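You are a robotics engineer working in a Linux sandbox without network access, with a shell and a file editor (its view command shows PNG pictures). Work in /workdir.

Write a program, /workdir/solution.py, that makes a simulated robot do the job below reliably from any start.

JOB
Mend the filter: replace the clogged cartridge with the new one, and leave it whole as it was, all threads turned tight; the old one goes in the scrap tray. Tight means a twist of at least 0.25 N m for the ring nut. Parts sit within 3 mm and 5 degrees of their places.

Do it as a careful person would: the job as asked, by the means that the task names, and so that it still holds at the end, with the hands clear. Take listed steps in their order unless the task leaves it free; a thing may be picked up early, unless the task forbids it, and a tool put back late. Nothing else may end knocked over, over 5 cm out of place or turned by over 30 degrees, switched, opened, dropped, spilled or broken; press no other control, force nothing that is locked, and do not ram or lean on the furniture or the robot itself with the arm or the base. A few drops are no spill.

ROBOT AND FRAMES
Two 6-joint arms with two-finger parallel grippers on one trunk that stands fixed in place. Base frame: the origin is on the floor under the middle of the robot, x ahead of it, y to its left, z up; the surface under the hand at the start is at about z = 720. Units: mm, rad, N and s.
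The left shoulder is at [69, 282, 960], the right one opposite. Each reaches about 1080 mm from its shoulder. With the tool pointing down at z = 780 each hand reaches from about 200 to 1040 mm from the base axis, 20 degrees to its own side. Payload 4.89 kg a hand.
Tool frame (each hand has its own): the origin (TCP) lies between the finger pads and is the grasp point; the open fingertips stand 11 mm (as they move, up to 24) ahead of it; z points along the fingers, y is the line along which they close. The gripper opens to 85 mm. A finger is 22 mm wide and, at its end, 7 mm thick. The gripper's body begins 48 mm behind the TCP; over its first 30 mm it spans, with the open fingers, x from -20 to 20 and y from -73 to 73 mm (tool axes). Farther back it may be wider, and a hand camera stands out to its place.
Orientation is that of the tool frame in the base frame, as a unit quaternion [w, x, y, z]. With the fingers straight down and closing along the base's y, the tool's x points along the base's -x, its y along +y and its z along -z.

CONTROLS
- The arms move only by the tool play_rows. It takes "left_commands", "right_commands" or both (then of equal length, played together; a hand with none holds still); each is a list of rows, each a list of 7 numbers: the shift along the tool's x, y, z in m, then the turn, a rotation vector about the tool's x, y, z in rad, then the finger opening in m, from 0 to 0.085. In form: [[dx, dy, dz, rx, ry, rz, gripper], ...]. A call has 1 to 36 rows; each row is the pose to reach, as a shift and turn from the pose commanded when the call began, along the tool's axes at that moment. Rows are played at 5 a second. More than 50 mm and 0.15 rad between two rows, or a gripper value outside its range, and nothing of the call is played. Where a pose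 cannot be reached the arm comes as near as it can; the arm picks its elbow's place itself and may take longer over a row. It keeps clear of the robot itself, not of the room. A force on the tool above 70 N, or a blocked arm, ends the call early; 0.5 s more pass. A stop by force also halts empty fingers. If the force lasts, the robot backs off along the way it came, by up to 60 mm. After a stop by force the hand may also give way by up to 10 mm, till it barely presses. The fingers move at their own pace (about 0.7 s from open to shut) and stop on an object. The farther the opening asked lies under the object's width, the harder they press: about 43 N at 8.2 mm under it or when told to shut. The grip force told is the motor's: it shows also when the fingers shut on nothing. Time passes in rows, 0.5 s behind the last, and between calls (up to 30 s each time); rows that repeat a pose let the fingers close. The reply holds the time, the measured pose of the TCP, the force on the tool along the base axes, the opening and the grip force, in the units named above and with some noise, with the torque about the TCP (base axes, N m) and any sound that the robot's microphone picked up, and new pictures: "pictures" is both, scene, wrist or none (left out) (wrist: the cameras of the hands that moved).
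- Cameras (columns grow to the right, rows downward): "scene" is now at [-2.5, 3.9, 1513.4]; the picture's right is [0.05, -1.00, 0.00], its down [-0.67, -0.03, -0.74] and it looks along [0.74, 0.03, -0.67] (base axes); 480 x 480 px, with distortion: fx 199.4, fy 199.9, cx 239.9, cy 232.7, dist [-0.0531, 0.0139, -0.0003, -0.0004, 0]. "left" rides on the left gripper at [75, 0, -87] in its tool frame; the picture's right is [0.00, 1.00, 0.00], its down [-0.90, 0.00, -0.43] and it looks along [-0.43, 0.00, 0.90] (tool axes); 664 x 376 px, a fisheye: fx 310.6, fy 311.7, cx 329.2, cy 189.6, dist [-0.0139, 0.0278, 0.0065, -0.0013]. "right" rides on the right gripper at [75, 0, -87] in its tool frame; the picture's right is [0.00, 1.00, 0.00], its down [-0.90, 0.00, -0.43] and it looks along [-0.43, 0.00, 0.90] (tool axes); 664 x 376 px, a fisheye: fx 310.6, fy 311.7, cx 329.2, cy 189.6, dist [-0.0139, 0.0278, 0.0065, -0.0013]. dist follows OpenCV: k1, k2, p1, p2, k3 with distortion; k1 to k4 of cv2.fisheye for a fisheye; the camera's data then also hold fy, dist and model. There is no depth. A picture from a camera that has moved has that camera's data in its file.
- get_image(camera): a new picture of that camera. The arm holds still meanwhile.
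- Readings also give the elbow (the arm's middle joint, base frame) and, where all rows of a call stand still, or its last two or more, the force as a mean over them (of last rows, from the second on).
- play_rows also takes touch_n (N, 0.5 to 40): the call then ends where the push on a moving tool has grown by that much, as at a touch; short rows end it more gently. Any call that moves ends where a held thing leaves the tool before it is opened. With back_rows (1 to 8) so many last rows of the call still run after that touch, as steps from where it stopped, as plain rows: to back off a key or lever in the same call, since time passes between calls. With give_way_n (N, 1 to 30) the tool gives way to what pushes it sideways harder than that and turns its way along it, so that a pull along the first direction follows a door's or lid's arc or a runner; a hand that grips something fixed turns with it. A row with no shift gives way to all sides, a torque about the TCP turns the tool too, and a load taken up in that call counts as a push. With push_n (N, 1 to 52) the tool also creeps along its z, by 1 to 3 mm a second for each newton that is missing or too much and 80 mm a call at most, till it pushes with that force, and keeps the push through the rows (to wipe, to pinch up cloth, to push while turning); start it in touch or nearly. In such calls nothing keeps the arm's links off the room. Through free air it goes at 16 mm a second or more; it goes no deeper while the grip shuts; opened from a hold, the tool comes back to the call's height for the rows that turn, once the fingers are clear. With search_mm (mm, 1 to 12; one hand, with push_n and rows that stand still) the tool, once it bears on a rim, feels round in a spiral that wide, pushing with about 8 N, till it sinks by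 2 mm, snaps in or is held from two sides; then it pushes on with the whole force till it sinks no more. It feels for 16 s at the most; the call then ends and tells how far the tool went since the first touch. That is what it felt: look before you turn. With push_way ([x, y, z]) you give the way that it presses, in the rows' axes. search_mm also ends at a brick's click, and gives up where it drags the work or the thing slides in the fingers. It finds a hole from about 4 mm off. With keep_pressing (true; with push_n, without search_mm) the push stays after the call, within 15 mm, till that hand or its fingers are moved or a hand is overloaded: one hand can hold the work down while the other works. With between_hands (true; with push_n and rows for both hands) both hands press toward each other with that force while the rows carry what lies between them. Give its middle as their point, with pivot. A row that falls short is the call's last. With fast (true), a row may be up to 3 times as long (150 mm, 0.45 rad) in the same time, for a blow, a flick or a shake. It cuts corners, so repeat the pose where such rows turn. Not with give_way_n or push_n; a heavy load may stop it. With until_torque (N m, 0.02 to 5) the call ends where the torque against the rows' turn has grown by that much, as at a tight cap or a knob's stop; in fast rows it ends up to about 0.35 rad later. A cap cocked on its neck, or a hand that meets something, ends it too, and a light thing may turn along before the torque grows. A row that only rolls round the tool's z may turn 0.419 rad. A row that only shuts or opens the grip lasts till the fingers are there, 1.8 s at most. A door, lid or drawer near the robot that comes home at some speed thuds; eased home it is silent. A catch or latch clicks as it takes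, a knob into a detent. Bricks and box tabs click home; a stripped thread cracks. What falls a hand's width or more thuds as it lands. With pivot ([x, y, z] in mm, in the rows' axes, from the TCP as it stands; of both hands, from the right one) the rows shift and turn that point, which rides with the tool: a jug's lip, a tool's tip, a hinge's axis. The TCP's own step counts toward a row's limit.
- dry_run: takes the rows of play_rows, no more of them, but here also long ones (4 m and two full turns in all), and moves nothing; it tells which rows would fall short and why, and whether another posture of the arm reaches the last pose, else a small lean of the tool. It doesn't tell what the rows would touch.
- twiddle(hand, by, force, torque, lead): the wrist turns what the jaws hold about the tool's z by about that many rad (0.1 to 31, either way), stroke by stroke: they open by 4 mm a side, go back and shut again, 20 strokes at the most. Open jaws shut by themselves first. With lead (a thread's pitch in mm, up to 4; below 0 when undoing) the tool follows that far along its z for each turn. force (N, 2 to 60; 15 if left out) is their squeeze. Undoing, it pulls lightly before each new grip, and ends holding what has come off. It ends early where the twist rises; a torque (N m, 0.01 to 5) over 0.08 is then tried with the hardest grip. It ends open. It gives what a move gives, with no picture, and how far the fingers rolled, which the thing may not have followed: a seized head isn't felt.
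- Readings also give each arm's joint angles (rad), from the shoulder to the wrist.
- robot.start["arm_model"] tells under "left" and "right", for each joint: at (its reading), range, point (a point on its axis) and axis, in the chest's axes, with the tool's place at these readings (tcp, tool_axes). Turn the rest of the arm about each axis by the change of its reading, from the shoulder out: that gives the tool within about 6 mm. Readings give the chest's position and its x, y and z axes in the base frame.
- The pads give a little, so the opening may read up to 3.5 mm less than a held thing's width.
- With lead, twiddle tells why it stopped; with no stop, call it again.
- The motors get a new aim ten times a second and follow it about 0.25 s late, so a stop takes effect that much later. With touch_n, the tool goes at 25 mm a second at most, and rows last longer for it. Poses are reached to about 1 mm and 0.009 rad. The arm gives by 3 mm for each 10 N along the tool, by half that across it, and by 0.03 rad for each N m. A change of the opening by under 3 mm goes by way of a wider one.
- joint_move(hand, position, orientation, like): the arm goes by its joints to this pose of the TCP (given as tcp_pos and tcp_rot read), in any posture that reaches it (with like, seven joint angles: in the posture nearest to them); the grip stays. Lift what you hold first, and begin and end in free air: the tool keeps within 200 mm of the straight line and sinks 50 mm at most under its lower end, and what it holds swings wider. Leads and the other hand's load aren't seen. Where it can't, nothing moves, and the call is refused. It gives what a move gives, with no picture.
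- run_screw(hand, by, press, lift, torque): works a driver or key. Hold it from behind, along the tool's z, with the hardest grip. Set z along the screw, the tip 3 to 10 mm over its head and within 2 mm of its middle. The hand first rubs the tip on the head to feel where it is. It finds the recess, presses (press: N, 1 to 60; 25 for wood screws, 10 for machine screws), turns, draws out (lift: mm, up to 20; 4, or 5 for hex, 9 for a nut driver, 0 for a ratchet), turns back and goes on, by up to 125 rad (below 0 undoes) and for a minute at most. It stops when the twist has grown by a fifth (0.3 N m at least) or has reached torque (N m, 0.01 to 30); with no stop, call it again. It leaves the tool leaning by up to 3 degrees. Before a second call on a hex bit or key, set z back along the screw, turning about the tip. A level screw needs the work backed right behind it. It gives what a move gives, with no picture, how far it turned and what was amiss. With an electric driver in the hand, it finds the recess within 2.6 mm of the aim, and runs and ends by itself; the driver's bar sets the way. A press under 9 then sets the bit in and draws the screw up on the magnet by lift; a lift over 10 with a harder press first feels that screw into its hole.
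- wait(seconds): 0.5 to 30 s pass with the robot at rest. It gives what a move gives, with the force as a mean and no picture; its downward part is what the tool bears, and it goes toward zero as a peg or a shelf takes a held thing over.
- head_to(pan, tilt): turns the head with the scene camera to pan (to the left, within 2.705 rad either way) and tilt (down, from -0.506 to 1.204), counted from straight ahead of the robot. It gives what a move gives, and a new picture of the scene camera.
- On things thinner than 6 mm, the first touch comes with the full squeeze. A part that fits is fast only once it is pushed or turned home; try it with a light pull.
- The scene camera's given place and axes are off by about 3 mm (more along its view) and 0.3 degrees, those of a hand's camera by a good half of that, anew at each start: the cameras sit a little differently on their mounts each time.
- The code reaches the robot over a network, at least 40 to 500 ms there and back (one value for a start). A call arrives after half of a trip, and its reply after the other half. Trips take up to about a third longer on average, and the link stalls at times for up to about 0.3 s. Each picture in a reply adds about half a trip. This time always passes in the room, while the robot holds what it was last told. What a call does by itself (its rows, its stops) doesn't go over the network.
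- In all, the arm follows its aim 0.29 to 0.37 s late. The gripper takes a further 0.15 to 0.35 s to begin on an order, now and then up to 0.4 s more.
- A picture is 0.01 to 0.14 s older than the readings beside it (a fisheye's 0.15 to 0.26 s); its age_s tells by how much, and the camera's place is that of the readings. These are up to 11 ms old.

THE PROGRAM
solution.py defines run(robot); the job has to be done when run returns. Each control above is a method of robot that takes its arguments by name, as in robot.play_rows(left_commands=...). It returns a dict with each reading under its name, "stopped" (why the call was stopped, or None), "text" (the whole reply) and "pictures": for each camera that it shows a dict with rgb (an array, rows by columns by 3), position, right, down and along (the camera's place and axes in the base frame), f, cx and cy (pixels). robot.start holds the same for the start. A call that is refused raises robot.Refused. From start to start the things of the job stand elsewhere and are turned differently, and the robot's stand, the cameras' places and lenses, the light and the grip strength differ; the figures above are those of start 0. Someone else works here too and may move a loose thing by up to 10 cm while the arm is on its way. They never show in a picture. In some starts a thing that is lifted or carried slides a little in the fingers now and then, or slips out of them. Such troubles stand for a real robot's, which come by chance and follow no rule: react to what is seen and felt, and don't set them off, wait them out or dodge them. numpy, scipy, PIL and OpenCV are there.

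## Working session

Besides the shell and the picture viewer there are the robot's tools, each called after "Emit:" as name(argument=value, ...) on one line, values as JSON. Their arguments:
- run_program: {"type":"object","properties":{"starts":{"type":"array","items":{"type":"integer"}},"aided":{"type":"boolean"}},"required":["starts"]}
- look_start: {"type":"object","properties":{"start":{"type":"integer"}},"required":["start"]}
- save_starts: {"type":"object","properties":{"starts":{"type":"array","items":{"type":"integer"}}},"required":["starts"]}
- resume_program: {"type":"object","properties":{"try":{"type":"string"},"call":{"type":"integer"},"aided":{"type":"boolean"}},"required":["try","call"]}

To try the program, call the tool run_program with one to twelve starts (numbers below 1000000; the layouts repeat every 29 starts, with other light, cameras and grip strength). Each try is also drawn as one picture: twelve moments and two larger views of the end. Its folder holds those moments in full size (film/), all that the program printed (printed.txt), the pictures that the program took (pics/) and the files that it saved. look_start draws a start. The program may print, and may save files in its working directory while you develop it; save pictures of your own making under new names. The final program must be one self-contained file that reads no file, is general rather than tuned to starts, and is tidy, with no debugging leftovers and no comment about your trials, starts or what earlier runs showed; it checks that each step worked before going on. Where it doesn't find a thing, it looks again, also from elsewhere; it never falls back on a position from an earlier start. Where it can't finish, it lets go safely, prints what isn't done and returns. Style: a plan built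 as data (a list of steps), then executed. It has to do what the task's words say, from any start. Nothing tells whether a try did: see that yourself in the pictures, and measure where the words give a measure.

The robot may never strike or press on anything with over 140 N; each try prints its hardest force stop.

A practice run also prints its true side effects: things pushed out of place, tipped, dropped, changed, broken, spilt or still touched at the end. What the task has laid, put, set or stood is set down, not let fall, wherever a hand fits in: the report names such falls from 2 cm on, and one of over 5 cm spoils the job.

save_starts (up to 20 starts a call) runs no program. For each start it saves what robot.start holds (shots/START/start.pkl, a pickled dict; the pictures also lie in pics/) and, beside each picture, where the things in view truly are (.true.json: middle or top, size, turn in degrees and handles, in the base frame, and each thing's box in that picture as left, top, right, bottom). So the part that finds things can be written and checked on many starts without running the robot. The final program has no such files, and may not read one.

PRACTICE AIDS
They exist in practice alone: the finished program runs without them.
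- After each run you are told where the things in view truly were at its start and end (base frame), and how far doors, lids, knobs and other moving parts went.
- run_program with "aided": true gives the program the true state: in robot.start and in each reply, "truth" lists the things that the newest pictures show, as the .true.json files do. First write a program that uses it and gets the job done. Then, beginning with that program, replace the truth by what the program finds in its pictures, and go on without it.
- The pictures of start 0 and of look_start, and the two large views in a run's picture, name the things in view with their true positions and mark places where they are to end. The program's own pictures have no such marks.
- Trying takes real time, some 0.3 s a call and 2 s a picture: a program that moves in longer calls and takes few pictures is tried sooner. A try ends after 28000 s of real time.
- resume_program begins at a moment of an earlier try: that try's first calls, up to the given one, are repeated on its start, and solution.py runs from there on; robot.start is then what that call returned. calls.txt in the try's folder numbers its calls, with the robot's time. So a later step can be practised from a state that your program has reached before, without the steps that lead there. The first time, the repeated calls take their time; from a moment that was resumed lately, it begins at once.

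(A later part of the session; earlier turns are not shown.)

```bash
cd /workdir; sed -n 300,385p dev/sol.py
```

```text
    def move(self, *stops, grip=None, step=40.0, turn=0.13, look=False, **guard):
        """Set the grip, then pass through (place, angles) stops. Tells whether a guard ended the move."""
        poses = [np.r_[self.commanded(), self.angles]]
        origin, axes = poses[0][:3], self.axes
        for place, angles in stops:
            start, change = poses[-1], np.r_[place, angles] - poses[-1]
            count = int(max(np.linalg.norm(change[:3]) / step, np.linalg.norm(change[3:]) / turn)) + 1
            poses += [start + change * (k + 1) / count for k in range(count)]
        poses += [poses[-1]] * (2 if look or "push_n" in guard else 1)
        if grip is None or grip == self.grip:
            del poses[0]
        else:
            self.grip = grip
        stopped = None
        while poses and not stopped:
            batch, poses = poses[:22], poses[22:]
            rows = [
                [*(pose[:3] - origin) @ axes / 1000, *Rotation.from_matrix(axes.T @ tool_axes(pose[3:])).as_rotvec(), self.grip / 1000]
                for pose in batch
            ]
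            extra = {"pictures": "wrist"} if look and not poses else {}
            self.reply = self.robot.play_rows(**{f"{self.side}_commands": np.array(rows).tolist()}, **guard, **extra)
            self.read(self.reply, (batch[0][3] + batch[-1][3]) / 2)
            origin, axes, stopped = batch[-1][:3], tool_axes(batch[-1][3:]), self.reply["stopped"]
        if self.load and ("left the tool" in (stopped or "") or self.opening < self.load.part.width - 4):
            name, self.load = self.load.part.name, None
            raise Setback(f"the {name} slipped from the fingers")
        if not guard:
            check(not stopped, f"the {self.side} hand was stopped: {stopped}")
            check(np.linalg.norm(self.position - origin) < 12, f"the {self.side} hand fell short")
        return bool(stopped)

    def shift(self, rise, **options):
        return self.move((self.commanded() + rise * UP, self.angles), **options)

    def travel(self, place, angles, level=TRAVEL_Z, **options):
        """Go up to the level, across, and down to the place."""
        up = (at(self.position, max(self.position[2], level)), self.angles)
        across = (at(place, max(place[2], level)), angles)
        self.move(up, across, (place, angles), **options)

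    def settle(self, place, angles):
        for _ in range(3):
            if apart(self.position, place) > 0.9:
                self.move((place, angles))

    def view(self):
        return View(self.reply["pictures"][self.side], self.axes @ self.camera_error)

    def look_from(self, xy, z):
        self.travel(at(xy, z), DOWNWARD, look=True, grip=None if self.load else 85)
        return self.view()

    def viewpoints(self, *first):
        return [*first, *(np.array([x, y * self.own_side]) for x, y in VIEWPOINTS)]

    def rest(self):
        place = np.array(REST) * (1, self.own_side, 1)
        if np.linalg.norm(self.position - place) > 20:
            self.travel(place, DOWNWARD)

    def placing(self, xy, floor, angles):
        """Place of the TCP that has the load's middle over xy and its lowest point on the floor."""
        axes = tool_axes(angles)
        tilt = (axes @ self.load.axis)[:2]
        foot = at(xy[:2] - tilt * self.load.part.height / 2, floor + np.linalg.norm(tilt) * self.load.part.width / 2)
        return foot - axes @ self.load.foot

    def release(self):
        width, self.load = self.load.part.width, None
        self.move(grip=width + 22)
        self.move((at(self.position, TRAVEL_Z), self.angles))


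# ---------------------------------------------------------------- the job


class Job:
    def __init__(self, robot):
        self.left, self.right = Arm(robot, "left"), Arm(robot, "right")
        self.last_seen = {}  # part's name -> place
        self.sightings = {}  # arm -> where its camera first saw the nut
        self.axis = None
        self.tray = None
        self.turned = THREAD  # how far the nut is on its thread
```

```bash
cd /workdir; grep -v stroke runs/014_start0/log.txt | cut -c1-220 | tail -150
```

```text
       CHANGED new cartridge [445.0, 261.0, 754.0] [445.0, 257.0, 755.0] -75.0 0
106 [308] l take_standing/take (445.6,258.7,791.4) (0.00,0.00,0.00) F(-0.6,-0.3,-0.1) Mz 0.0 op 26.9 42.5 
       new cartridge [445.0, 259.0, 779.0] -75.0 0 in tool (0.6,0.3,12.4)
107 [310] l take_standing/take (443.1,259.8,872.1) (0.00,0.00,0.00) F(0.0,0.1,0.2) Mz 0.01 op 26.9 41.6 
       new cartridge [443.0, 260.0, 859.0] -75.0 0 in tool (0.1,0.2,13.1)
108 [314] l insert/carry (635.1,35.4,873.6) (0.00,0.00,0.00) F(0.5,0.0,-0.3) Mz 0.03 op 26.9 42.2 
       new cartridge [634.0, 35.0, 861.0] -75.0 0 in tool (1.1,-0.4,12.6)
109 [315] l insert/settle (632.7,34.4,874.8) (0.00,0.00,0.00) F(-0.1,-0.5,0.2) Mz -0.02 op 26.9 42.1 
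       new cartridge [632.0, 34.0, 862.0] -75.0 0 in tool (0.7,-0.4,12.8)
110 [316] l fit_new_cartridge/insert (630.8,34.6,851.2) (0.00,0.00,0.00) F(-0.1,0.2,0.0) Mz -0.03 op 26.9 42.6 
       new cartridge [630.0, 35.0, 839.0] -75.0 0 in tool (0.8,0.4,12.2)
111 [318] l insert/settle (632.0,34.8,852.3) (0.00,0.00,0.00) F(0.0,-0.5,-0.2) Mz 0.02 op 26.9 42.4 
       new cartridge [631.0, 35.0, 840.0] -75.0 0 in tool (1.0,0.2,12.3)
112 [320] l fit_new_cartridge/insert (631.9,35.6,835.5) (0.00,0.00,0.00) F(0.4,0.1,-0.3) Mz -0.01 op 26.9 41.8 
       new cartridge [631.0, 36.0, 823.0] -75.0 0 in tool (0.9,0.4,12.5)
113 [324] l fit_new_cartridge/insert (632.5,35.0,813.3) (0.00,0.00,-0.00) F(-0.4,0.3,1.9) Mz 0.01 op 26.9 42.0 ['heard: snap', 'stopped in row 2 (left hand): it sank and bears again, or is held from two sides; the comman
       new cartridge [632.0, 35.0, 801.0] -75.0 0 in tool (0.5,0.0,12.3)
114 [326] l insert/release (632.5,35.0,813.3) (0.00,0.00,-0.00) F(0.0,-0.3,0.3) Mz -0.01 op 49.9 0.1 
115 [328] l insert/release (632.7,34.0,891.7) (0.00,0.00,-0.00) F(-0.1,0.2,-0.7) Mz -0.01 op 49.9 0.0 
116 [330] l fit_new_cartridge/insert (632.6,34.9,876.5) (0.00,0.00,-0.00) F(-0.3,-0.1,0.4) Mz 0.03 op 2.9 0.1 
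117 [332] l fit_new_cartridge/insert (632.7,34.9,865.6) (0.00,0.00,-0.00) F(-0.1,0.0,-0.5) Mz -0.03 op 2.9 0.0 
118 [333] l fit_new_cartridge/insert (633.5,35.1,885.0) (0.00,0.00,-0.00) F(0.5,-0.2,0.6) Mz 0.01 op 2.9 0.1 
SETBACK Setback('the new cartridge is not home')
119 [335] l attempt/let_go (632.5,35.2,896.2) (0.00,0.00,-0.00) F(-0.9,0.2,-0.9) Mz -0.02 op 18.1 0.0 
120 [338] l inspect/look_from (616.1,-3.8,892.9) (0.00,0.00,0.00) F(-0.5,0.0,0.2) Mz 0.05 op 85.2 0.0 
121 [340] l inspect/look_from (616.9,74.8,896.3) (0.00,0.00,0.00) F(-0.3,1.2,-0.8) Mz -0.01 op 85.2 0.1 
    FIT new cartridge 2 0.61 (631.54,34.99,804.75,0.00,1.57) err (-0.5,-0.0,-2.2)
122 [343] l take_standing/take (632.5,35.6,870.2) (0.00,0.00,0.00) F(0.2,0.4,-0.1) Mz 0.0 op 52.4 0.1 
    HOVER new cartridge 0.69 (3.0,0.0)
123 [345] l take/settle (632.5,34.4,870.5) (0.00,0.00,0.00) F(-0.7,0.3,-0.6) Mz 0.0 op 52.4 0.0 
124 [346] l take/settle (631.5,34.4,872.3) (0.00,0.00,0.00) F(0.2,-0.1,0.2) Mz 0.04 op 52.4 0.0 
125 [349] l take_standing/take (631.7,35.6,815.4) (0.00,0.00,0.00) F(0.2,0.2,-0.4) Mz 0.0 op 52.4 0.1 
126 [352] l take_standing/take (631.7,35.2,815.7) (0.00,-0.00,0.00) F(-0.1,0.6,0.3) Mz -0.01 op 27.1 42.6 
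127 [354] l take_standing/take (631.0,34.0,840.3) (0.00,0.00,0.00) F(-0.4,0.2,-1.0) Mz 0.0 op 27.1 42.3 ['heard: pop']
       new cartridge [631.0, 34.0, 825.0] -75.0 0 in tool (0.0,0.0,15.3)
128 [355] l take_standing/take (630.9,34.1,874.6) (0.00,-0.00,0.00) F(0.6,1.0,-0.5) Mz 0.0 op 27.1 41.8 
       new cartridge [631.0, 34.0, 860.0] -75.0 0 in tool (-0.1,-0.1,14.6)
129 [357] l insert/carry (632.7,35.0,873.5) (0.00,-0.00,0.00) F(-1.2,-0.1,-0.7) Mz 0.02 op 27.1 42.2 
       new cartridge [633.0, 35.0, 858.0] -75.0 0 in tool (-0.3,0.0,15.5)
130 [358] l fit_new_cartridge/insert (630.2,33.9,852.3) (0.00,-0.00,0.00) F(-0.3,-0.2,0.0) Mz 0.0 op 27.1 42.6 
       new cartridge [631.0, 34.0, 837.0] -75.0 0 in tool (-0.8,0.1,15.3)
131 [360] l insert/settle (633.7,35.2,851.0) (-0.00,0.01,-0.00) F(0.3,0.0,0.2) Mz -0.02 op 27.1 42.3 
       new cartridge [634.0, 35.0, 836.0] -75.0 1 in tool (-0.4,-0.2,15.0)
132 [361] l insert/settle (632.7,35.0,852.1) (0.00,0.00,0.01) F(0.2,0.0,0.2) Mz -0.02 op 27.1 42.0 
       new cartridge [633.0, 35.0, 837.0] -75.0 0 in tool (-0.3,-0.1,15.1)
133 [363] l fit_new_cartridge/insert (632.1,36.0,834.0) (0.00,-0.00,-0.00) F(0.3,-0.2,-0.2) Mz 0.0 op 27.1 42.5 
       new cartridge [633.0, 36.0, 819.0] -75.0 0 in tool (-0.9,0.0,15.0)
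134 [364] l insert/settle (632.2,35.1,833.2) (0.00,-0.00,0.00) F(-0.2,0.2,0.8) Mz 0.0 op 27.1 43.0 
       new cartridge [633.0, 35.0, 818.0] -75.0 0 in tool (-0.8,-0.1,15.2)
135 [369] l fit_new_cartridge/insert (631.6,35.1,815.4) (0.00,0.00,0.00) F(-1.3,1.1,0.2) Mz 0.02 op 27.1 41.6 ['heard: snap', 'stopped in row 2 (left hand): it sank and bears again, or is held from two sides; the command
       new cartridge [632.0, 35.0, 801.0] -75.0 0 in tool (-0.4,-0.1,14.4)
136 [371] l insert/release (631.6,35.0,815.4) (0.00,0.00,0.00) F(-0.5,-0.8,-0.3) Mz 0.01 op 49.6 0.0 
137 [372] l insert/release (631.8,33.8,892.9) (0.00,0.00,0.00) F(-0.1,-0.5,0.1) Mz -0.02 op 49.6 0.0 
138 [375] l fit_new_cartridge/insert (632.5,35.0,877.4) (0.00,0.00,0.00) F(-0.3,0.2,0.8) Mz 0.02 op 3.5 0.0 
139 [376] l fit_new_cartridge/insert (632.4,35.1,864.8) (0.00,0.00,0.00) F(0.0,-0.4,-0.1) Mz 0.02 op 3.5 0.1 
140 [377] l fit_new_cartridge/insert (631.3,35.0,885.1) (0.00,0.00,0.00) F(0.3,0.1,0.4) Mz 0.0 op 3.5 0.1 
SETBACK Setback('the new cartridge is not home')
141 [379] l attempt/let_go (632.5,35.0,895.8) (0.00,0.00,0.00) F(1.1,0.2,0.5) Mz -0.01 op 18.7 0.0 
142 [382] l inspect/look_from (617.2,-5.5,893.2) (0.00,0.00,0.00) F(-0.3,-0.1,-0.1) Mz -0.01 op 85.1 0.1 
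143 [384] l inspect/look_from (617.1,75.3,896.3) (-0.00,-0.00,-0.00) F(-0.6,-0.2,-0.3) Mz -0.02 op 85.1 0.0 
    FIT new cartridge 2 0.63 (631.79,34.99,804.25,0.00,1.57) err (-0.2,-0.0,-2.8)
144 [388] l take_standing/take (630.0,34.8,871.8) (-0.00,-0.00,-0.00) F(0.8,-0.2,0.2) Mz 0.0 op 51.8 0.0 
    HOVER new cartridge 0.71 (3.0,0.0)
145 [389] l take/settle (631.2,35.0,870.8) (-0.00,-0.00,-0.00) F(-0.4,0.4,-0.6) Mz -0.03 op 51.8 0.0 
146 [392] l take_standing/take (632.0,33.0,816.3) (0.01,0.01,-0.00) F(-0.1,-0.3,0.0) Mz 0.0 op 51.8 0.1 
147 [395] l take_standing/take (631.9,34.5,816.5) (0.01,0.01,0.01) F(-2.6,6.4,2.7) Mz -0.02 op 27.1 42.4 
148 [397] l take_standing/take (633.7,34.6,838.9) (0.01,0.01,0.00) F(0.4,0.2,1.1) Mz 0.02 op 27.1 42.4 ['heard: pop']
       new cartridge [634.0, 35.0, 823.0] -75.0 0 in tool (-0.4,0.3,15.9)
149 [399] l take_standing/take (632.4,35.7,870.5) (0.01,0.01,0.00) F(0.0,0.3,0.2) Mz -0.02 op 27.1 42.0 
       new cartridge [633.0, 36.0, 855.0] -75.0 0 in tool (-0.7,0.2,15.5)
150 [401] l insert/carry (632.4,34.5,875.8) (0.00,0.00,0.00) F(0.1,0.6,-0.5) Mz -0.03 op 27.1 42.2 
       new cartridge [633.0, 35.0, 860.0] -76.0 0 in tool (-0.6,0.4,15.8)
151 [402] l fit_new_cartridge/insert (633.4,35.6,852.3) (0.00,-0.00,-0.01) F(-0.7,-0.6,-1.2) Mz 0.01 op 27.1 42.1 
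       new cartridge [634.0, 35.0, 836.0] -76.0 1 in tool (-0.6,-0.5,16.3)
152 [403] l insert/settle (632.4,34.5,853.3) (0.00,-0.00,-0.01) F(-0.8,0.0,-0.6) Mz -0.03 op 27.1 41.9 
       new cartridge [633.0, 34.0, 838.0] -76.0 1 in tool (-0.6,-0.4,15.3)
153 [405] l fit_new_cartridge/insert (631.6,35.6,836.1) (0.00,0.00,0.00) F(0.3,-0.3,-0.9) Mz 0.01 op 27.1 42.6 
       new cartridge [632.0, 36.0, 820.0] -76.0 0 in tool (-0.4,0.3,16.1)
154 [410] l fit_new_cartridge/insert (631.7,35.1,816.4) (0.00,0.00,0.00) F(-0.2,-2.0,1.0) Mz 0.01 op 27.1 42.2 ['heard: snap', 'stopped in row 2 (left hand): it sank and bears again, or is held from two sides; the comman
       new cartridge [632.0, 35.0, 801.0] -76.0 0 in tool (-0.4,-0.1,15.4)
155 [412] l insert/release (631.6,35.2,816.4) (0.00,0.00,0.00) F(0.2,0.2,0.6) Mz 0.02 op 49.3 0.0 
156 [413] l insert/release (628.6,30.8,894.7) (0.00,0.00,0.00) F(-0.2,0.1,-0.3) Mz 0.0 op 49.3 0.0 
157 [416] l fit_new_cartridge/insert (635.6,38.3,875.5) (0.00,-0.00,0.00) F(0.3,-0.9,-0.3) Mz 0.03 op 2.9 0.1 
158 [417] l fit_new_cartridge/insert (635.7,38.3,863.2) (0.00,-0.00,0.00) F(0.6,-0.3,-0.5) Mz 0.01 op 2.9 0.1 
159 [418] l fit_new_cartridge/insert (635.6,38.9,883.7) (0.00,-0.00,0.00) F(0.6,0.4,0.1) Mz 0.0 op 2.9 0.1 
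SETBACK Setback('the new cartridge is not home')
160 [420] l attempt/let_go (634.5,37.9,894.8) (0.00,-0.00,0.00) F(-0.6,-0.6,0.0) Mz 0.03 op 17.7 0.0 
161 [423] l inspect/look_from (616.0,-5.5,896.2) (0.00,-0.00,0.00) F(-0.1,-0.3,-0.2) Mz 0.02 op 85.1 0.0 
162 [426] l inspect/look_from (618.3,76.1,895.4) (0.00,-0.00,0.00) F(-0.3,0.0,1.2) Mz -0.01 op 85.1 0.0 
    FIT new cartridge 2 0.61 (631.54,34.74,804.25,0.00,1.57) err (-0.5,-0.3,-2.8)
163 [429] l take_standing/take (633.0,33.3,871.3) (0.00,0.01,0.00) F(0.2,0.4,0.3) Mz 0.01 op 52.0 0.1 
    HOVER new cartridge 0.68 (3.0,0.0)
164 [430] l take/settle (631.5,34.5,869.8) (0.00,-0.00,0.00) F(-0.8,0.5,0.2) Mz 0.03 op 52.0 0.1 
165 [434] l take_standing/take (630.5,35.8,816.3) (0.00,-0.00,0.00) F(0.7,0.2,0.7) Mz -0.01 op 52.0 0.0 
166 [436] l take_standing/take (630.5,35.4,816.6) (0.00,-0.00,0.00) F(-0.9,-0.3,0.1) Mz -0.02 op 27.4 42.1 
167 [438] l take_standing/take (630.2,36.2,839.3) (0.00,-0.00,0.00) F(0.4,0.1,-0.5) Mz 0.0 op 27.4 42.4 ['heard: pop']
       new cartridge [631.0, 36.0, 823.0] -76.0 0 in tool (-0.8,-0.2,16.3)
168 [440] l take_standing/take (630.1,36.2,873.3) (0.00,-0.00,0.00) F(-0.7,-0.7,1.2) Mz -0.01 op 27.4 41.9 
       new cartridge [632.0, 36.0, 857.0] -76.0 0 in tool (-1.9,-0.2,16.3)
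169 [441] l insert/carry (631.2,36.1,874.1) (0.00,-0.00,0.00) F(-0.5,0.5,-0.7) Mz -0.01 op 27.4 41.9 
       new cartridge [633.0, 36.0, 858.0] -76.0 0 in tool (-1.8,-0.1,16.1)
170 [443] l insert/settle (631.3,34.4,874.9) (0.00,-0.00,0.00) F(-0.9,-0.7,-0.1) Mz -0.01 op 27.4 42.1 
       new cartridge [633.0, 34.0, 859.0] -76.0 0 in tool (-1.7,-0.4,15.9)
171 [444] l fit_new_cartridge/insert (631.5,34.2,850.4) (-0.00,0.01,-0.00) F(0.4,0.6,-1.1) Mz -0.02 op 27.4 42.2 
       new cartridge [633.0, 34.0, 834.0] -76.0 1 in tool (-1.6,-0.2,16.4)
172 [446] l insert/settle (630.4,35.0,852.4) (0.00,-0.00,0.00) F(0.0,-0.3,-0.1) Mz 0.0 op 27.4 42.0 
       new cartridge [632.0, 35.0, 836.0] -76.0 0 in tool (-1.6,0.0,16.4)
173 [447] l fit_new_cartridge/insert (631.3,35.4,836.9) (0.00,-0.00,0.00) F(0.0,0.0,0.5) Mz 0.02 op 27.4 42.2 
       new cartridge [633.0, 35.0, 821.0] -76.0 0 in tool (-1.7,-0.4,15.9)
174 [452] l fit_new_cartridge/insert (630.8,35.3,816.6) (0.00,-0.00,0.00) F(0.5,-0.3,2.1) Mz 0.01 op 27.4 41.9 ['heard: snap', 'stopped in row 2 (left hand): it sank and bears again, or is held from two sides; the comman
       new cartridge [632.0, 35.0, 801.0] -76.0 0 in tool (-1.2,-0.3,15.6)
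175 [454] l insert/release (630.8,35.3,816.6) (0.00,-0.00,0.00) F(-0.5,-0.1,0.3) Mz -0.01 op 49.3 0.1 
176 [455] l insert/release (630.5,36.5,893.4) (0.00,-0.00,0.00) F(-0.6,-0.5,0.3) Mz 0.01 op 49.3 0.0 
177 [458] l fit_new_cartridge/insert (631.9,34.1,875.3) (0.00,-0.00,0.00) F(0.7,0.9,0.3) Mz -0.01 op 3.6 0.1 
178 [459] l fit_new_cartridge/insert (632.0,34.3,863.1) (0.00,-0.00,0.00) F(0.2,-0.6,-0.6) Mz 0.0 op 3.6 0.0 
179 [460] l fit_new_cartridge/insert (632.7,35.6,881.4) (0.00,-0.00,0.00) F(0.5,0.4,-0.4) Mz -0.01 op 3.6 0.1 
SETBACK Setback('the new cartridge is not home')
180 [462] l attempt/let_go (632.8,33.6,895.1) (0.00,-0.00,0.00) F(0.3,-1.4,0.3) Mz -0.01 op 18.7 0.1 
181 [465] l inspect/look_from (615.0,-4.0,894.2) (-0.00,0.01,-0.00) F(0.5,-0.1,0.4) Mz 0.01 op 85.1 0.1 
182 [467] l inspect/look_from (617.2,73.6,899.5) (0.00,-0.00,0.00) F(-0.8,0.4,-0.2) Mz 0.0 op 85.1 0.0 
    FIT new cartridge 2 0.63 (631.54,34.99,804.50,0.00,1.57) err (-0.5,-0.0,-2.5)
183 [471] l take_standing/take (630.9,37.3,871.1) (0.00,-0.00,0.00) F(0.7,1.2,0.1) Mz 0.01 op 52.5 0.1 
    HOVER new cartridge 0.71 (3.0,0.0)
184 [472] l take/settle (630.7,35.2,869.9) (0.00,-0.00,0.00) F(-0.1,0.1,-0.5) Mz -0.01 op 52.5 0.1 
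185 [475] l take_standing/take (631.9,33.2,816.4) (-0.00,0.01,-0.00) F(-0.4,-0.3,0.5) Mz 0.04 op 52.5 0.1 
186 [478] l take_standing/take (632.2,34.1,816.8) (0.00,0.01,0.01) F(-1.2,5.7,2.8) Mz -0.01 op 27.1 42.2 
187 [480] l take_standing/take (633.7,33.7,839.2) (0.00,0.00,0.00) F(0.3,-0.1,-0.5) Mz 0.03 op 27.1 42.5 ['heard: pop']
       new cartridge [634.0, 34.0, 823.0] -76.0 0 in tool (-0.4,0.3,16.2)
188 [481] l take_standing/take (633.7,34.0,872.5) (0.00,0.00,0.00) F(0.2,0.0,-0.2) Mz 0.02 op 27.1 42.6 
       new cartridge [634.0, 34.0, 857.0] -76.0 0 in tool (-0.4,-0.0,15.5)
189 [483] l insert/carry (632.5,34.9,875.6) (0.00,0.00,0.00) F(0.5,0.4,0.0) Mz 0.0 op 27.1 42.7 
       new cartridge [633.0, 35.0, 860.0] -76.0 0 in tool (-0.6,0.1,15.6)
190 [484] l fit_new_cartridge/insert (633.3,34.8,853.8) (-0.01,-0.01,0.00) F(0.3,-0.5,-0.2) Mz -0.02 op 27.1 42.5 
       new cartridge [634.0, 35.0, 838.0] -76.0 1 in tool (-0.6,0.2,15.8)
191 [486] l fit_new_cartridge/insert (631.4,35.6,836.5) (0.00,0.00,0.00) F(-0.1,0.7,0.5) Mz -0.04 op 27.1 41.9 
       new cartridge [631.0, 36.0, 821.0] -76.0 0 in tool (0.3,0.4,15.5)
192 [488] l insert/settle (632.6,34.6,835.6) (0.00,0.00,0.00) F(0.2,0.4,0.1) Mz 0.02 op 27.1 42.5 
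       new cartridge [633.0, 35.0, 820.0] -76.0 0 in tool (-0.5,0.4,15.6)
193 [492] l fit_new_cartridge/insert (632.0,34.9,816.5) (0.00,0.01,-0.00) F(-1.2,1.0,1.4) Mz 0.0 op 27.1 43.0 ['heard: snap', 'stopped in row 2 (left hand): it sank and bears again, or is held from two sides; the command
       new cartridge [632.0, 35.0, 801.0] -76.0 0 in tool (-0.1,0.1,15.5)
194 [494] l insert/release (632.0,34.9,816.5) (0.00,0.01,-0.00) F(-0.1,0.0,-1.1) Mz 0.02 op 49.4 0.1 
195 [495] l insert/release (633.2,35.0,893.3) (0.00,0.01,-0.00) F(-0.2,-0.2,0.5) Mz -0.01 op 49.4 0.1 
196 [498] l fit_new_cartridge/insert (630.8,36.4,877.6) (0.00,-0.00,-0.00) F(0.1,0.8,-0.4) Mz -0.01 op 2.0 0.1 
197 [499] l fit_new_cartridge/insert (630.8,36.3,864.8) (0.00,-0.00,-0.00) F(-0.1,0.4,-0.1) Mz -0.03 op 2.0 0.0 
198 [500] l fit_new_cartridge/insert (630.5,36.6,885.1) (0.00,-0.00,-0.00) F(0.3,-0.3,0.3) Mz 0.01 op 2.0 0.1 
SETBACK Setback('the new cartridge is not home')
STEP let go errs (-1.5,0.5,0.2) (-0.8,0.2,1.5) turned 0.00
199 [502] l act/let_go (630.6,35.6,895.5) (0.00,-0.00,-0.00) F(-0.4,-0.6,-0.5) Mz 0.01 op 17.2 0.0 
STEP take the hands clear errs (-1.5,0.5,0.2) (-0.8,0.2,1.5) turned 0.00
200 [506] l clear_hands/rest (429.5,430.9,999.3) (0.00,0.00,0.00) F(-0.3,-0.6,0.2) Mz 0.02 op 17.2 0.1 
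```

```bash
cd /workdir; sed -n 384,420p dev/sol.py; cat dev/a1.py | sed -n 1,400p | grep -n -i -A25 "def tighten" | head -80
```

```text
        self.tray = None
        self.turned = THREAD  # how far the nut is on its thread
        self.headroom = SEAT + DOME.height + 15  # what is carried passes above this

    # Finding

    def use(self, arm):
        (self.left if arm is self.right else self.right).rest()
        return arm

    def inspect(self, arm, part, near):
        """The part's pose from two close views around a place, or None."""
        for _ in range(3):
            x = min(near[0] - 15, BENCH_HIGH[0] - 55)
            views = [arm.look_from((x, near[1] + side), TRAVEL_Z) for side in (-40, 40)]
            score, pose = fit(part, views, near[:2], (110, 110), self.axis)
            if score < LIKELY:
                return None
            if apart(pose, near) < 25:
                return pose if score > SURE else None
            near = pose
        return None

    def find(self, arm, part):
        pose = self.inspect(arm, part, self.last_seen[part.name]) if part.name in self.last_seen else None
        for place in arm.viewpoints():
            if pose is None:
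                score, guess = fit(part, [arm.look_from(place, SURVEY_Z)], place - (20, 0), (150, 240), self.axis)
                pose = self.inspect(arm, part, guess) if score > LIKELY else None
        check(pose is not None, f"the {part.name} is nowhere to be seen")
        self.last_seen[part.name] = pose[:2]
        return pose

    def find_tray(self):
        arm = self.use(self.right)
        for place in arm.viewpoints(*([] if self.tray is None else [self.tray])):
            for _ in range(3):
```

```bash
cd /workdir; grep -v stroke runs/014_start0/log.txt | cut -c1-200 | head -130
```

```text
STEP find the filter errs (0.0,0.0,0.0) (0.0,0.0,0.0) turned 19.00
1 [2] l use/rest (431.3,430.6,999.1) (0.00,0.00,0.00) F(0.3,0.3,-0.5) Mz -0.02 op 85.4 0.0 
2 [5] r find/look_from (609.8,-159.0,959.9) (0.00,0.00,0.00) F(0.3,0.4,0.0) Mz 0.01 op 85.0 0.1 
    FIT dome with its ring nut 1 0.83 (629.75,35.00,769.25,0.00,1.57) err (-2.2,0.0,0.2)
3 [8] r inspect/look_from (612.2,-3.8,894.4) (0.00,0.00,0.00) F(-0.1,0.3,1.3) Mz -0.04 op 85.0 0.2 
4 [10] r inspect/look_from (619.0,73.6,895.2) (0.00,0.00,0.00) F(-0.8,0.0,0.6) Mz 0.01 op 85.0 0.0 
    FIT dome with its ring nut 2 0.87 (631.25,34.75,771.00,0.00,1.57) err (-0.8,-0.2,2.0)
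5 [14] r use/rest (427.2,-430.6,1001.4) (0.00,0.00,0.00) F(-0.5,0.0,0.0) Mz 0.0 op 85.0 0.1 
6 [18] l inspect/look_from (615.9,-6.6,894.3) (0.00,0.00,0.00) F(0.0,0.6,-0.4) Mz -0.03 op 85.4 0.1 
7 [21] l inspect/look_from (618.1,72.4,897.1) (0.00,0.00,0.00) F(0.1,-0.1,-0.1) Mz -0.05 op 85.4 0.1 
    FIT dome with its ring nut 2 0.83 (630.50,34.50,769.75,0.00,1.57) err (-1.5,-0.5,0.8)
STEP find the new cartridge and see that it is out of the way errs (0.0,0.0,0.0) (0.0,0.0,0.0) turned 19.00
8 [23] l find/look_from (608.1,162.9,961.4) (0.00,0.00,0.00) F(0.5,1.1,0.3) Mz 0.0 op 85.4 0.0 
    FIT new cartridge 1 0.28 (725.75,112.25,753.25,-1.50,0.00) err (280.3,-142.8,-0.8)
9 [26] l find/look_from (471.3,301.8,959.9) (0.00,0.00,0.00) F(-0.9,-0.7,0.4) Mz -0.02 op 85.4 0.1 
    FIT new cartridge 1 0.81 (442.00,261.00,762.75,0.00,1.57) err (-3.0,0.0,2.8)
10 [29] l inspect/look_from (423.2,220.4,894.8) (0.00,0.00,0.00) F(-0.4,-0.1,0.3) Mz 0.0 op 85.4 0.0 
11 [31] l inspect/look_from (427.2,301.6,894.5) (0.00,0.00,0.00) F(0.2,0.2,0.6) Mz -0.03 op 85.4 0.0 
    FIT new cartridge 2 0.80 (442.25,260.25,758.75,0.00,1.57) err (-2.8,-0.8,-1.2)
STEP find the scrap tray errs (0.0,0.0,0.0) (0.0,0.0,0.0) turned 19.00
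12 [34] l use/rest (431.7,426.7,998.1) (0.00,0.00,0.00) F(-0.2,1.0,-0.3) Mz 0.01 op 85.4 0.1 
13 [38] r find_tray/look_from (624.6,-159.6,927.4) (0.00,0.00,0.00) F(0.3,0.1,0.0) Mz 0.01 op 85.0 0.0 
14 [40] r find_tray/look_from (579.8,-247.9,932.2) (0.00,0.00,0.00) F(0.3,0.6,0.7) Mz -0.01 op 85.0 0.1 
STEP undo the ring nut errs (0.0,0.0,0.0) (0.0,0.0,0.0) turned 19.00
15 [45] r undo_nut/reach_nut (629.4,25.8,894.7) (1.44,-0.91,0.00) F(-0.1,-0.3,-0.1) Mz -0.01 op 78.7 0.0 
16 [46] r reach_nut/settle (630.3,26.9,894.7) (1.46,-0.90,-0.00) F(0.3,0.4,0.1) Mz 0.02 op 78.7 0.0 
17 [48] r undo_nut/reach_nut (630.9,25.9,809.0) (1.45,-0.91,0.00) F(0.7,-0.5,0.4) Mz -0.04 op 78.7 0.1 
18 [50] r undo_nut/reach_nut (630.6,26.9,779.3) (1.45,-0.91,0.00) F(0.2,-0.6,1.1) Mz 0.02 op 78.1 0.0 
20 [54] r undo_nut/feel_axis (630.9,25.8,779.5) (1.46,-0.90,-0.01) F(0.8,0.0,-0.6) Mz -0.09 op 55.4 25.2 
22 [60] r undo_nut/feel_axis (623.1,31.7,779.4) (0.35,-0.91,0.00) F(-0.1,-6.6,-0.5) Mz -0.08 op 56.0 25.5 
57 [191] r undo_nut/nut_is_free (630.8,27.0,787.7) (1.45,-0.91,-0.01) F(-1.9,-0.9,-2.6) Mz 0.03 op 55.7 42.6 
58 [192] r undo_nut/nut_is_free (630.8,27.0,787.7) (1.45,-0.90,-0.00) F(-1.9,-4.4,2.6) Mz -0.01 op 55.7 42.5 
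61 [201] r undo_nut/nut_is_free (630.6,26.5,790.4) (1.46,-0.91,-0.00) F(-0.2,-0.5,-0.7) Mz -0.04 op 55.2 43.0 
       CHANGED ring nut [632.0, 35.0, 777.0] [632.0, 35.0, 781.0] -38.0 0
62 [202] r undo_nut/nut_is_free (630.9,26.8,786.3) (1.46,-0.91,-0.00) F(0.3,0.7,3.0) Mz -0.02 op 55.2 42.6 
       CHANGED ring nut [632.0, 35.0, 781.0] [632.0, 35.0, 777.0] -38.0 0
63 [205] r undo_nut/leave_nut (631.1,26.8,895.3) (1.45,-0.91,-0.00) F(-0.5,0.4,-0.2) Mz 0.03 op 70.5 0.1 
STEP stand the dome and the nut aside errs (-1.5,0.5,0.2) (-0.8,0.2,1.5) turned 0.00
64 [210] r free_spot/look_from (472.3,-99.6,960.0) (0.00,-0.00,-0.00) F(-0.2,-0.2,1.1) Mz -0.01 op 85.2 0.0 
65 [213] r inspect/look_from (615.8,-5.1,894.9) (0.00,-0.00,-0.00) F(-0.6,0.6,0.6) Mz 0.03 op 85.2 0.1 
66 [215] r inspect/look_from (615.6,75.7,894.0) (-0.01,-0.00,0.00) F(-0.3,0.8,-0.3) Mz -0.04 op 85.2 0.0 
    FIT dome with its ring nut 2 0.85 (631.50,34.50,779.25,0.00,1.57) err (-0.5,-0.5,2.2)
67 [218] r take_dome/take (631.1,33.3,885.4) (0.00,0.01,0.00) F(-0.5,0.0,-0.4) Mz 0.02 op 70.3 0.0 
    HOVER dome with its ring nut 0.98 (3.0,0.0)
68 [219] r take/settle (631.9,33.3,885.7) (0.00,-0.00,-0.00) F(0.6,-0.2,0.3) Mz 0.03 op 70.3 0.1 
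69 [220] r take/settle (631.9,34.3,884.5) (0.00,-0.00,-0.00) F(0.0,0.6,-0.4) Mz -0.03 op 70.3 0.0 
70 [224] r take_dome/take (630.5,36.4,829.4) (0.00,-0.00,-0.00) F(0.1,0.5,-0.4) Mz 0.0 op 70.3 0.0 
71 [226] r take_dome/take (630.6,35.9,829.5) (-0.01,-0.00,-0.00) F(0.6,-2.7,0.9) Mz 0.03 op 39.8 38.6 
72 [228] r take_dome/take (630.8,35.0,854.3) (-0.01,-0.00,0.00) F(-0.4,0.2,-2.0) Mz -0.02 op 39.8 38.5 
       filter dome [632.0, 35.0, 837.0] -90.0 0 in tool (-1.2,0.0,17.3)
       ring nut [633.0, 35.0, 795.0] -38.0 0 in tool (-2.1,0.0,59.3)
73 [229] r take_dome/take (631.6,37.1,929.0) (-0.01,0.00,0.00) F(0.1,0.3,-2.4) Mz 0.0 op 39.8 38.9 
       filter dome [633.0, 37.0, 912.0] -90.0 0 in tool (-1.4,-0.1,17.0)
       ring nut [633.0, 37.0, 870.0] -38.0 0 in tool (-1.4,-0.1,59.0)
74 [233] r put_down/carry (470.7,-102.3,926.0) (0.00,0.01,0.00) F(-0.2,-0.5,-2.7) Mz -0.03 op 39.8 38.8 
       filter dome [472.0, -102.0, 909.0] -89.0 0 in tool (-1.4,0.3,17.0)
       ring nut [472.0, -102.0, 867.0] -38.0 0 in tool (-1.7,0.2,59.0)
75 [235] r put_aside/put_down (470.2,-99.3,809.4) (0.00,-0.00,0.00) F(0.2,0.2,-1.5) Mz -0.02 op 39.8 39.2 
       filter dome [472.0, -99.0, 793.0] -89.0 0 in tool (-1.8,0.3,16.4)
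       ring nut [472.0, -99.0, 750.0] -38.0 0 in tool (-1.7,0.2,59.4)
76 [237] r put_aside/put_down (470.7,-99.5,778.9) (0.00,-0.00,0.00) F(0.3,-0.3,-1.5) Mz 0.01 op 39.8 38.7 ['stopped in row 2 (right hand): the force on the tool changed by as much as was asked; the co
       filter dome [472.0, -99.0, 762.0] -89.0 0 in tool (-1.3,0.5,16.9)
       ring nut [472.0, -99.0, 729.0] -38.0 0 in tool (-1.2,0.4,49.9)
77 [239] r put_down/release (470.7,-99.4,779.1) (0.00,-0.00,-0.01) F(0.0,0.6,0.1) Mz 0.0 op 62.4 0.0 
78 [241] r put_down/release (469.7,-101.9,891.6) (0.00,-0.00,-0.01) F(-0.8,0.3,-0.7) Mz 0.0 op 62.4 0.0 
79 [244] r inspect/look_from (455.3,-140.5,894.9) (0.00,-0.00,0.00) F(-0.3,0.8,-0.8) Mz 0.0 op 85.3 0.0 
80 [246] r inspect/look_from (455.7,-60.5,898.2) (0.00,-0.00,0.00) F(-0.7,0.0,0.5) Mz -0.04 op 85.3 0.1 
    FIT dome with its ring nut 2 0.82 (471.99,-99.16,733.00,0.00,1.57) err (-0.0,-0.2,4.0)
STEP lay the clogged cartridge in the scrap tray errs (-1.5,0.5,0.2) (-0.8,0.2,1.5) turned 0.00
81 [249] r inspect/look_from (616.3,-7.6,894.5) (-0.01,0.00,0.00) F(0.1,-0.5,0.4) Mz -0.03 op 85.3 0.1 
82 [251] r inspect/look_from (618.4,75.2,892.6) (0.00,-0.00,0.00) F(-0.4,-0.5,-0.7) Mz 0.03 op 85.3 0.0 
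    FIT clogged cartridge 2 0.75 (632.54,34.99,804.50,0.00,1.57) err (0.5,-0.0,-2.5)
83 [255] r scrap_old_cartridge/take (619.0,36.1,875.7) (-0.01,-0.90,0.00) F(-0.4,0.0,-1.7) Mz -0.02 op 52.6 0.0 
    HOVER clogged cartridge 0.77 (-3.0,0.0)
84 [256] r take/settle (621.1,34.0,874.5) (0.00,-0.91,0.00) F(-0.2,0.1,0.7) Mz 0.02 op 52.6 0.1 
85 [258] r take/settle (622.0,34.9,875.5) (0.00,-0.91,0.00) F(-0.5,0.5,-0.4) Mz 0.02 op 52.6 0.0 
86 [261] r scrap_old_cartridge/take (620.3,33.8,821.5) (0.00,-0.90,0.00) F(-0.4,0.1,0.0) Mz 0.02 op 52.6 0.0 
87 [263] r scrap_old_cartridge/take (620.3,34.3,821.8) (0.00,-0.90,-0.00) F(0.1,3.6,0.2) Mz 0.0 op 28.1 35.5 
88 [265] r scrap_old_cartridge/take (622.2,35.2,845.0) (0.00,-0.90,-0.00) F(-0.6,0.1,0.5) Mz 0.0 op 28.1 35.2 ['heard: pop']
       clogged cartridge [634.0, 35.0, 824.0] -90.0 0 in tool (9.2,-0.2,22.3)
89 [266] r scrap_old_cartridge/take (621.6,35.3,877.2) (0.00,-0.90,-0.01) F(-0.8,0.6,-0.3) Mz -0.03 op 28.1 35.0 
       clogged cartridge [634.0, 35.0, 856.0] -90.0 0 in tool (8.9,-0.2,22.9)
90 [270] r find_tray/look_from (574.6,-243.2,928.1) (0.00,-0.01,-0.00) F(0.0,1.0,-0.2) Mz 0.0 op 27.0 41.6 
       clogged cartridge [565.0, -243.0, 906.0] -98.0 51 in tool (9.7,0.2,22.0)
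91 [272] r put_down/carry (577.5,-245.3,880.5) (-0.00,0.51,-0.00) F(-0.7,0.6,-0.3) Mz -0.02 op 27.0 41.4 
       clogged cartridge [558.0, -245.0, 866.0] -93.0 81 in tool (10.0,0.3,22.1)
92 [274] r scrap_old_cartridge/put_down (579.1,-245.4,787.4) (0.00,0.50,0.00) F(-0.1,-0.3,0.2) Mz -0.02 op 27.0 41.9 
       clogged cartridge [560.0, -245.0, 773.0] -93.0 80 in tool (9.9,0.4,21.8)
       scrap tray [557.0, -245.0, 735.0] -90.0 0 in tool (-5.6,0.3,56.6)
93 [276] r scrap_old_cartridge/put_down (579.4,-245.2,755.8) (0.00,0.50,0.00) F(-0.5,-0.6,0.3) Mz -0.02 op 27.0 42.2 ['stopped in row 2 (right hand): the force on the tool changed by as much as was as
       clogged cartridge [561.0, -245.0, 741.0] -93.0 81 in tool (9.1,0.2,21.8)
       scrap tray [557.0, -245.0, 735.0] -90.0 0 in tool (9.8,0.1,29.0)
94 [278] r put_down/release (579.3,-245.2,755.8) (-0.00,0.50,0.00) F(-0.5,-0.3,1.3) Mz 0.03 op 49.4 0.0 
       CHANGED clogged cartridge [561.0, -245.0, 741.0] [562.0, -245.0, 738.0] -91.0 90
95 [280] r put_down/release (578.3,-245.0,895.9) (-0.00,0.50,0.00) F(-0.3,0.8,0.4) Mz 0.02 op 49.4 0.0 
96 [283] r inspect/look_from (543.5,-285.0,895.2) (-0.00,-0.00,0.00) F(-0.3,-0.5,0.7) Mz -0.01 op 85.0 0.2 
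97 [286] r inspect/look_from (542.8,-205.4,894.2) (0.01,0.00,0.00) F(0.2,-0.2,-0.3) Mz 0.01 op 85.0 0.1 
    FIT clogged cartridge 2 0.97 (568.01,-245.21,730.50,-0.01,0.00) err (0.0,-0.1,-7.5)
98 [288] r find_tray/look_from (574.5,-242.3,929.5) (-0.00,-0.00,-0.00) F(0.8,-0.7,-0.2) Mz 0.03 op 85.0 0.0 
STEP push the new cartridge home errs (-1.5,0.5,0.2) (-0.8,0.2,1.5) turned 0.00
99 [291] r use/rest (429.9,-430.4,1000.7) (-0.00,0.00,0.00) F(-0.3,0.4,1.0) Mz 0.01 op 85.0 0.2 
100 [294] l inspect/look_from (427.4,220.6,895.9) (0.00,0.00,0.00) F(0.4,0.4,0.0) Mz 0.01 op 85.4 0.0 
101 [296] l inspect/look_from (426.9,299.0,894.5) (0.00,0.00,0.00) F(-0.4,0.5,-0.1) Mz 0.03 op 85.4 0.1 
    FIT new cartridge 2 0.79 (445.25,261.00,755.75,0.00,1.57) err (0.2,0.0,-4.2)
102 [299] l take_standing/take (446.8,263.5,822.9) (0.00,0.00,0.00) F(0.6,0.0,0.6) Mz 0.02 op 52.6 0.1 
    HOVER new cartridge 0.94 (0.0,0.0)
103 [300] l take/settle (444.6,261.1,821.9) (0.00,0.00,0.00) F(0.6,0.1,0.1) Mz 0.03 op 52.6 0.0 
104 [304] l take_standing/take (445.4,257.0,767.1) (0.00,0.00,0.00) F(-0.2,0.2,0.0) Mz 0.01 op 52.6 0.0 
105 [306] l take_standing/take (445.4,256.9,767.2) (0.00,0.00,0.00) F(-0.1,-0.2,-0.1) Mz 0.0 op 26.9 42.5 
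       CHANGED new cartridge [445.0, 261.0, 754.0] [445.0, 257.0, 755.0] -75.0 0
106 [308] l take_standing/take (445.6,258.7,791.4) (0.00,0.00,0.00) F(-0.6,-0.3,-0.1) Mz 0.0 op 26.9 42.5 
       new cartridge [445.0, 259.0, 779.0] -75.0 0 in tool (0.6,0.3,12.4)
107 [310] l take_standing/take (443.1,259.8,872.1) (0.00,0.00,0.00) F(0.0,0.1,0.2) Mz 0.01 op 26.9 41.6 
       new cartridge [443.0, 260.0, 859.0] -75.0 0 in tool (0.1,0.2,13.1)
108 [314] l insert/carry (635.1,35.4,873.6) (0.00,0.00,0.00) F(0.5,0.0,-0.3) Mz 0.03 op 26.9 42.2 
       new cartridge [634.0, 35.0, 861.0] -75.0 0 in tool (1.1,-0.4,12.6)
109 [315] l insert/settle (632.7,34.4,874.8) (0.00,0.00,0.00) F(-0.1,-0.5,0.2) Mz -0.02 op 26.9 42.1 
       new cartridge [632.0, 34.0, 862.0] -75.0 0 in tool (0.7,-0.4,12.8)
110 [316] l fit_new_cartridge/insert (630.8,34.6,851.2) (0.00,0.00,0.00) F(-0.1,0.2,0.0) Mz -0.03 op 26.9 42.6 
       new cartridge [630.0, 35.0, 839.0] -75.0 0 in tool (0.8,0.4,12.2)
111 [318] l insert/settle (632.0,34.8,852.3) (0.00,0.00,0.00) F(0.0,-0.5,-0.2) Mz 0.02 op 26.9 42.4 
       new cartridge [631.0, 35.0, 840.0] -75.0 0 in tool (1.0,0.2,12.3)
112 [320] l fit_new_cartridge/insert (631.9,35.6,835.5) (0.00,0.00,0.00) F(0.4,0.1,-0.3) Mz -0.01 op 26.9 41.8 
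       new cartridge [631.0, 36.0, 823.0] -75.0 0 in tool (0.9,0.4,12.5)
113 [324] l fit_new_cartridge/insert (632.5,35.0,813.3) (0.00,0.00,-0.00) F(-0.4,0.3,1.9) Mz 0.01 op 26.9 42.0 ['heard: snap', 'stopped in row 2 (left hand): it sank and bears again, or is held from t
       new cartridge [632.0, 35.0, 801.0] -75.0 0 in tool (0.5,0.0,12.3)
114 [326] l insert/release (632.5,35.0,813.3) (0.00,0.00,-0.00) F(0.0,-0.3,0.3) Mz -0.01 op 49.9 0.1 
115 [328] l insert/release (632.7,34.0,891.7) (0.00,0.00,-0.00) F(-0.1,0.2,-0.7) Mz -0.01 op 49.9 0.0 
116 [330] l fit_new_cartridge/insert (632.6,34.9,876.5) (0.00,0.00,-0.00) F(-0.3,-0.1,0.4) Mz 0.03 op 2.9 0.1 
117 [332] l fit_new_cartridge/insert (632.7,34.9,865.6) (0.00,0.00,-0.00) F(-0.1,0.0,-0.5) Mz -0.03 op 2.9 0.0 
```

```bash
cd /workdir; ls runs/014_start0; head -c 1500 runs/014_start0/calls.txt; echo; sed -n 1,60p dev/a1.py
```

```text
calls.txt
data.pkl
film
film.png
log.txt
pics
printed.txt
solution.py
1 2.4 s play_rows
2 4.8 s play_rows
3 7.5 s play_rows
4 9.7 s play_rows
5 14.1 s play_rows
6 18.3 s play_rows
7 20.6 s play_rows
8 23.1 s play_rows
9 26.3 s play_rows
10 28.9 s play_rows
11 31.3 s play_rows
12 34.1 s play_rows
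13 37.5 s play_rows
14 39.8 s play_rows
15 44.6 s play_rows
16 45.8 s play_rows
17 47.8 s play_rows
18 50.1 s play_rows
19 51.8 s play_rows
20 54.3 s play_rows
21 57.9 s play_rows
22 60.4 s play_rows
23 63.1 s play_rows
24 66.7 s play_rows
25 70.4 s play_rows
26 74.0 s play_rows
27 78.1 s play_rows
28 81.9 s play_rows
29 85.5 s play_rows
30 89.2 s play_rows
31 93.2 s play_rows
32 97.1 s play_rows
33 101.1 s play_rows
34 104.9 s play_rows
35 109.0 s play_rows
36 112.8 s play_rows
37 117.0 s play_rows
38 120.7 s play_rows
39 124.3 s play_rows
40 127.9 s play_rows
41 132.0 s play_rows
42 135.8 s play_rows
43 139.9 s play_rows
44 143.7 s play_rows
45 147.7 s play_rows
46 151.4 s play_rows
47 155.4 s play_rows
48 159.0 s play_rows
49 163.1 s play_rows
50 166.9 s play_rows
51 170.9 s play_rows
52 174.6 s play_rows
53 178.6 s play_rows
54 182.2 s play_rows
55 185.8 s play_rows
56 189.5 s play_rows
57 190.8 s play_rows
58 192.0 s play_rows
59 196.0 s play_rows
60 199.9 s play_rows
61 201.1 s play_rows
62 202.3 s play_rows
63 205.1 s play_rows
64 210.1 s play_rows
65 212.9 s play_rows
66 215.0 s play_rows
67 217.9 s play_rows
68 219.2 s play_rows
69 220.4 s play_rows
70 223.6 s play_rows
71 225.5 s play_rows
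72 227.5 s play_rows
73 229.4 s play_rows
74 232.6 s p
import pickle
import numpy as np
from scipy.spatial.transform import Rotation as Rot

UP = np.array([0., 0., 1.])
DOWN = np.diag([-1.0, 1.0, -1.0])
TABLE = 720.
def rz(a): return Rot.from_rotvec([0, 0, a]).as_matrix()
def ry(a): return Rot.from_rotvec([0, a, 0]).as_matrix()
def facing(az=0., slant=0.): return rz(az) @ ry(-slant) @ DOWN
def at(xy, z): return np.array([xy[0], xy[1], z], float)

DATA = []
TRUTH = {}
def note(r, tag):
    names = []
    for t in r.get('truth', []):
        if 'centre' in t: TRUTH[t['name']] = t; names.append(t['name'])
    for cam, pic in r.get('pictures', {}).items():
        DATA.append(dict(tag=tag, cam=cam, pic=pic, truth=r.get('truth'), hands={s: (a.p, a.R, a.opening) for s, a in ARMS.items()}))
    return names
ARMS = {}
JOB = ('ring nut','filter dome','clogged cartridge','new cartridge')

class Arm:
    def __init__(s, robot, side):
        s.robot, s.side = robot, side
        s.read(robot.start); s.grip = min(85., s.opening); ARMS[side] = s
    def read(s, r):
        k = s.side + '_'; s.r = r
        w, x, y, z = r[k+'tcp_rot']
        s.p = np.array(r[k+'tcp_pos'], float); s.R = Rot.from_quat([x, y, z, w]).as_matrix()
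        s.force = np.array(r[k+'force']); s.moment = np.array(r[k+'moment']); s.opening = r[k+'opening']; s.gf = r[k+'grip_force']
    def aim(s):
        if np.linalg.norm(s.force) < 2.5: return s.p
        return s.p - s.R @ (np.array([.15, .15, .3]) * (s.R.T @ s.force))
    def send(s, rows, tag, **kw):
        r = s.robot.play_rows(**{s.side+'_commands': [[float(v) for v in x] for x in rows]}, **kw)
        for a in ARMS.values(): a.read(r)
        extra = r['text'].split('head pan, tilt')[-1].split('\n')[1:]
        az = np.arctan2(-s.R[0,1], s.R[1,1])
        print(f"[{r['time']:.0f}] {s.side[0]} {tag}: p={np.round(s.p,1)} az={az:.3f} F={s.force} M={s.moment} op={s.opening} gf={s.gf} {extra if extra else ''}")
        if r.get('pictures'):
            for n in note(r, tag):
                t = TRUTH[n]
                if n in JOB and np.linalg.norm(np.array(t['centre'])-s.p) < 90:
                    print('       ', n, t['centre'], t['yaw'], t['tilt'], 'in tool', np.round(s.R.T @ (t['centre']-s.p), 1))
        return r
    def go(s, *way, R=None, grip=None, step=40., turn=.14, hold=1, tag='go', **kw):
        p0, R0 = s.aim(), s.R
        rows = []
        if grip is not None and grip != s.grip:
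            s.grip = grip; rows.append((p0, R0))
        p, Q = p0, R0
        for w in way:
            q, S = w if isinstance(w, tuple) else (w, Q if R is None else R)
            q = np.array(q, float); rv = Rot.from_matrix(Q.T @ S).as_rotvec()
            n = max(1, int(np.ceil(max(np.linalg.norm(q-p)/step, np.linalg.norm(rv)/turn) - 1e-6)))
            rows += [(p+(q-p)*i/n, Q @ Rot.from_rotvec(rv*i/n).as_matrix()) for i in range(1, n+1)]
            p, Q = q, S
```

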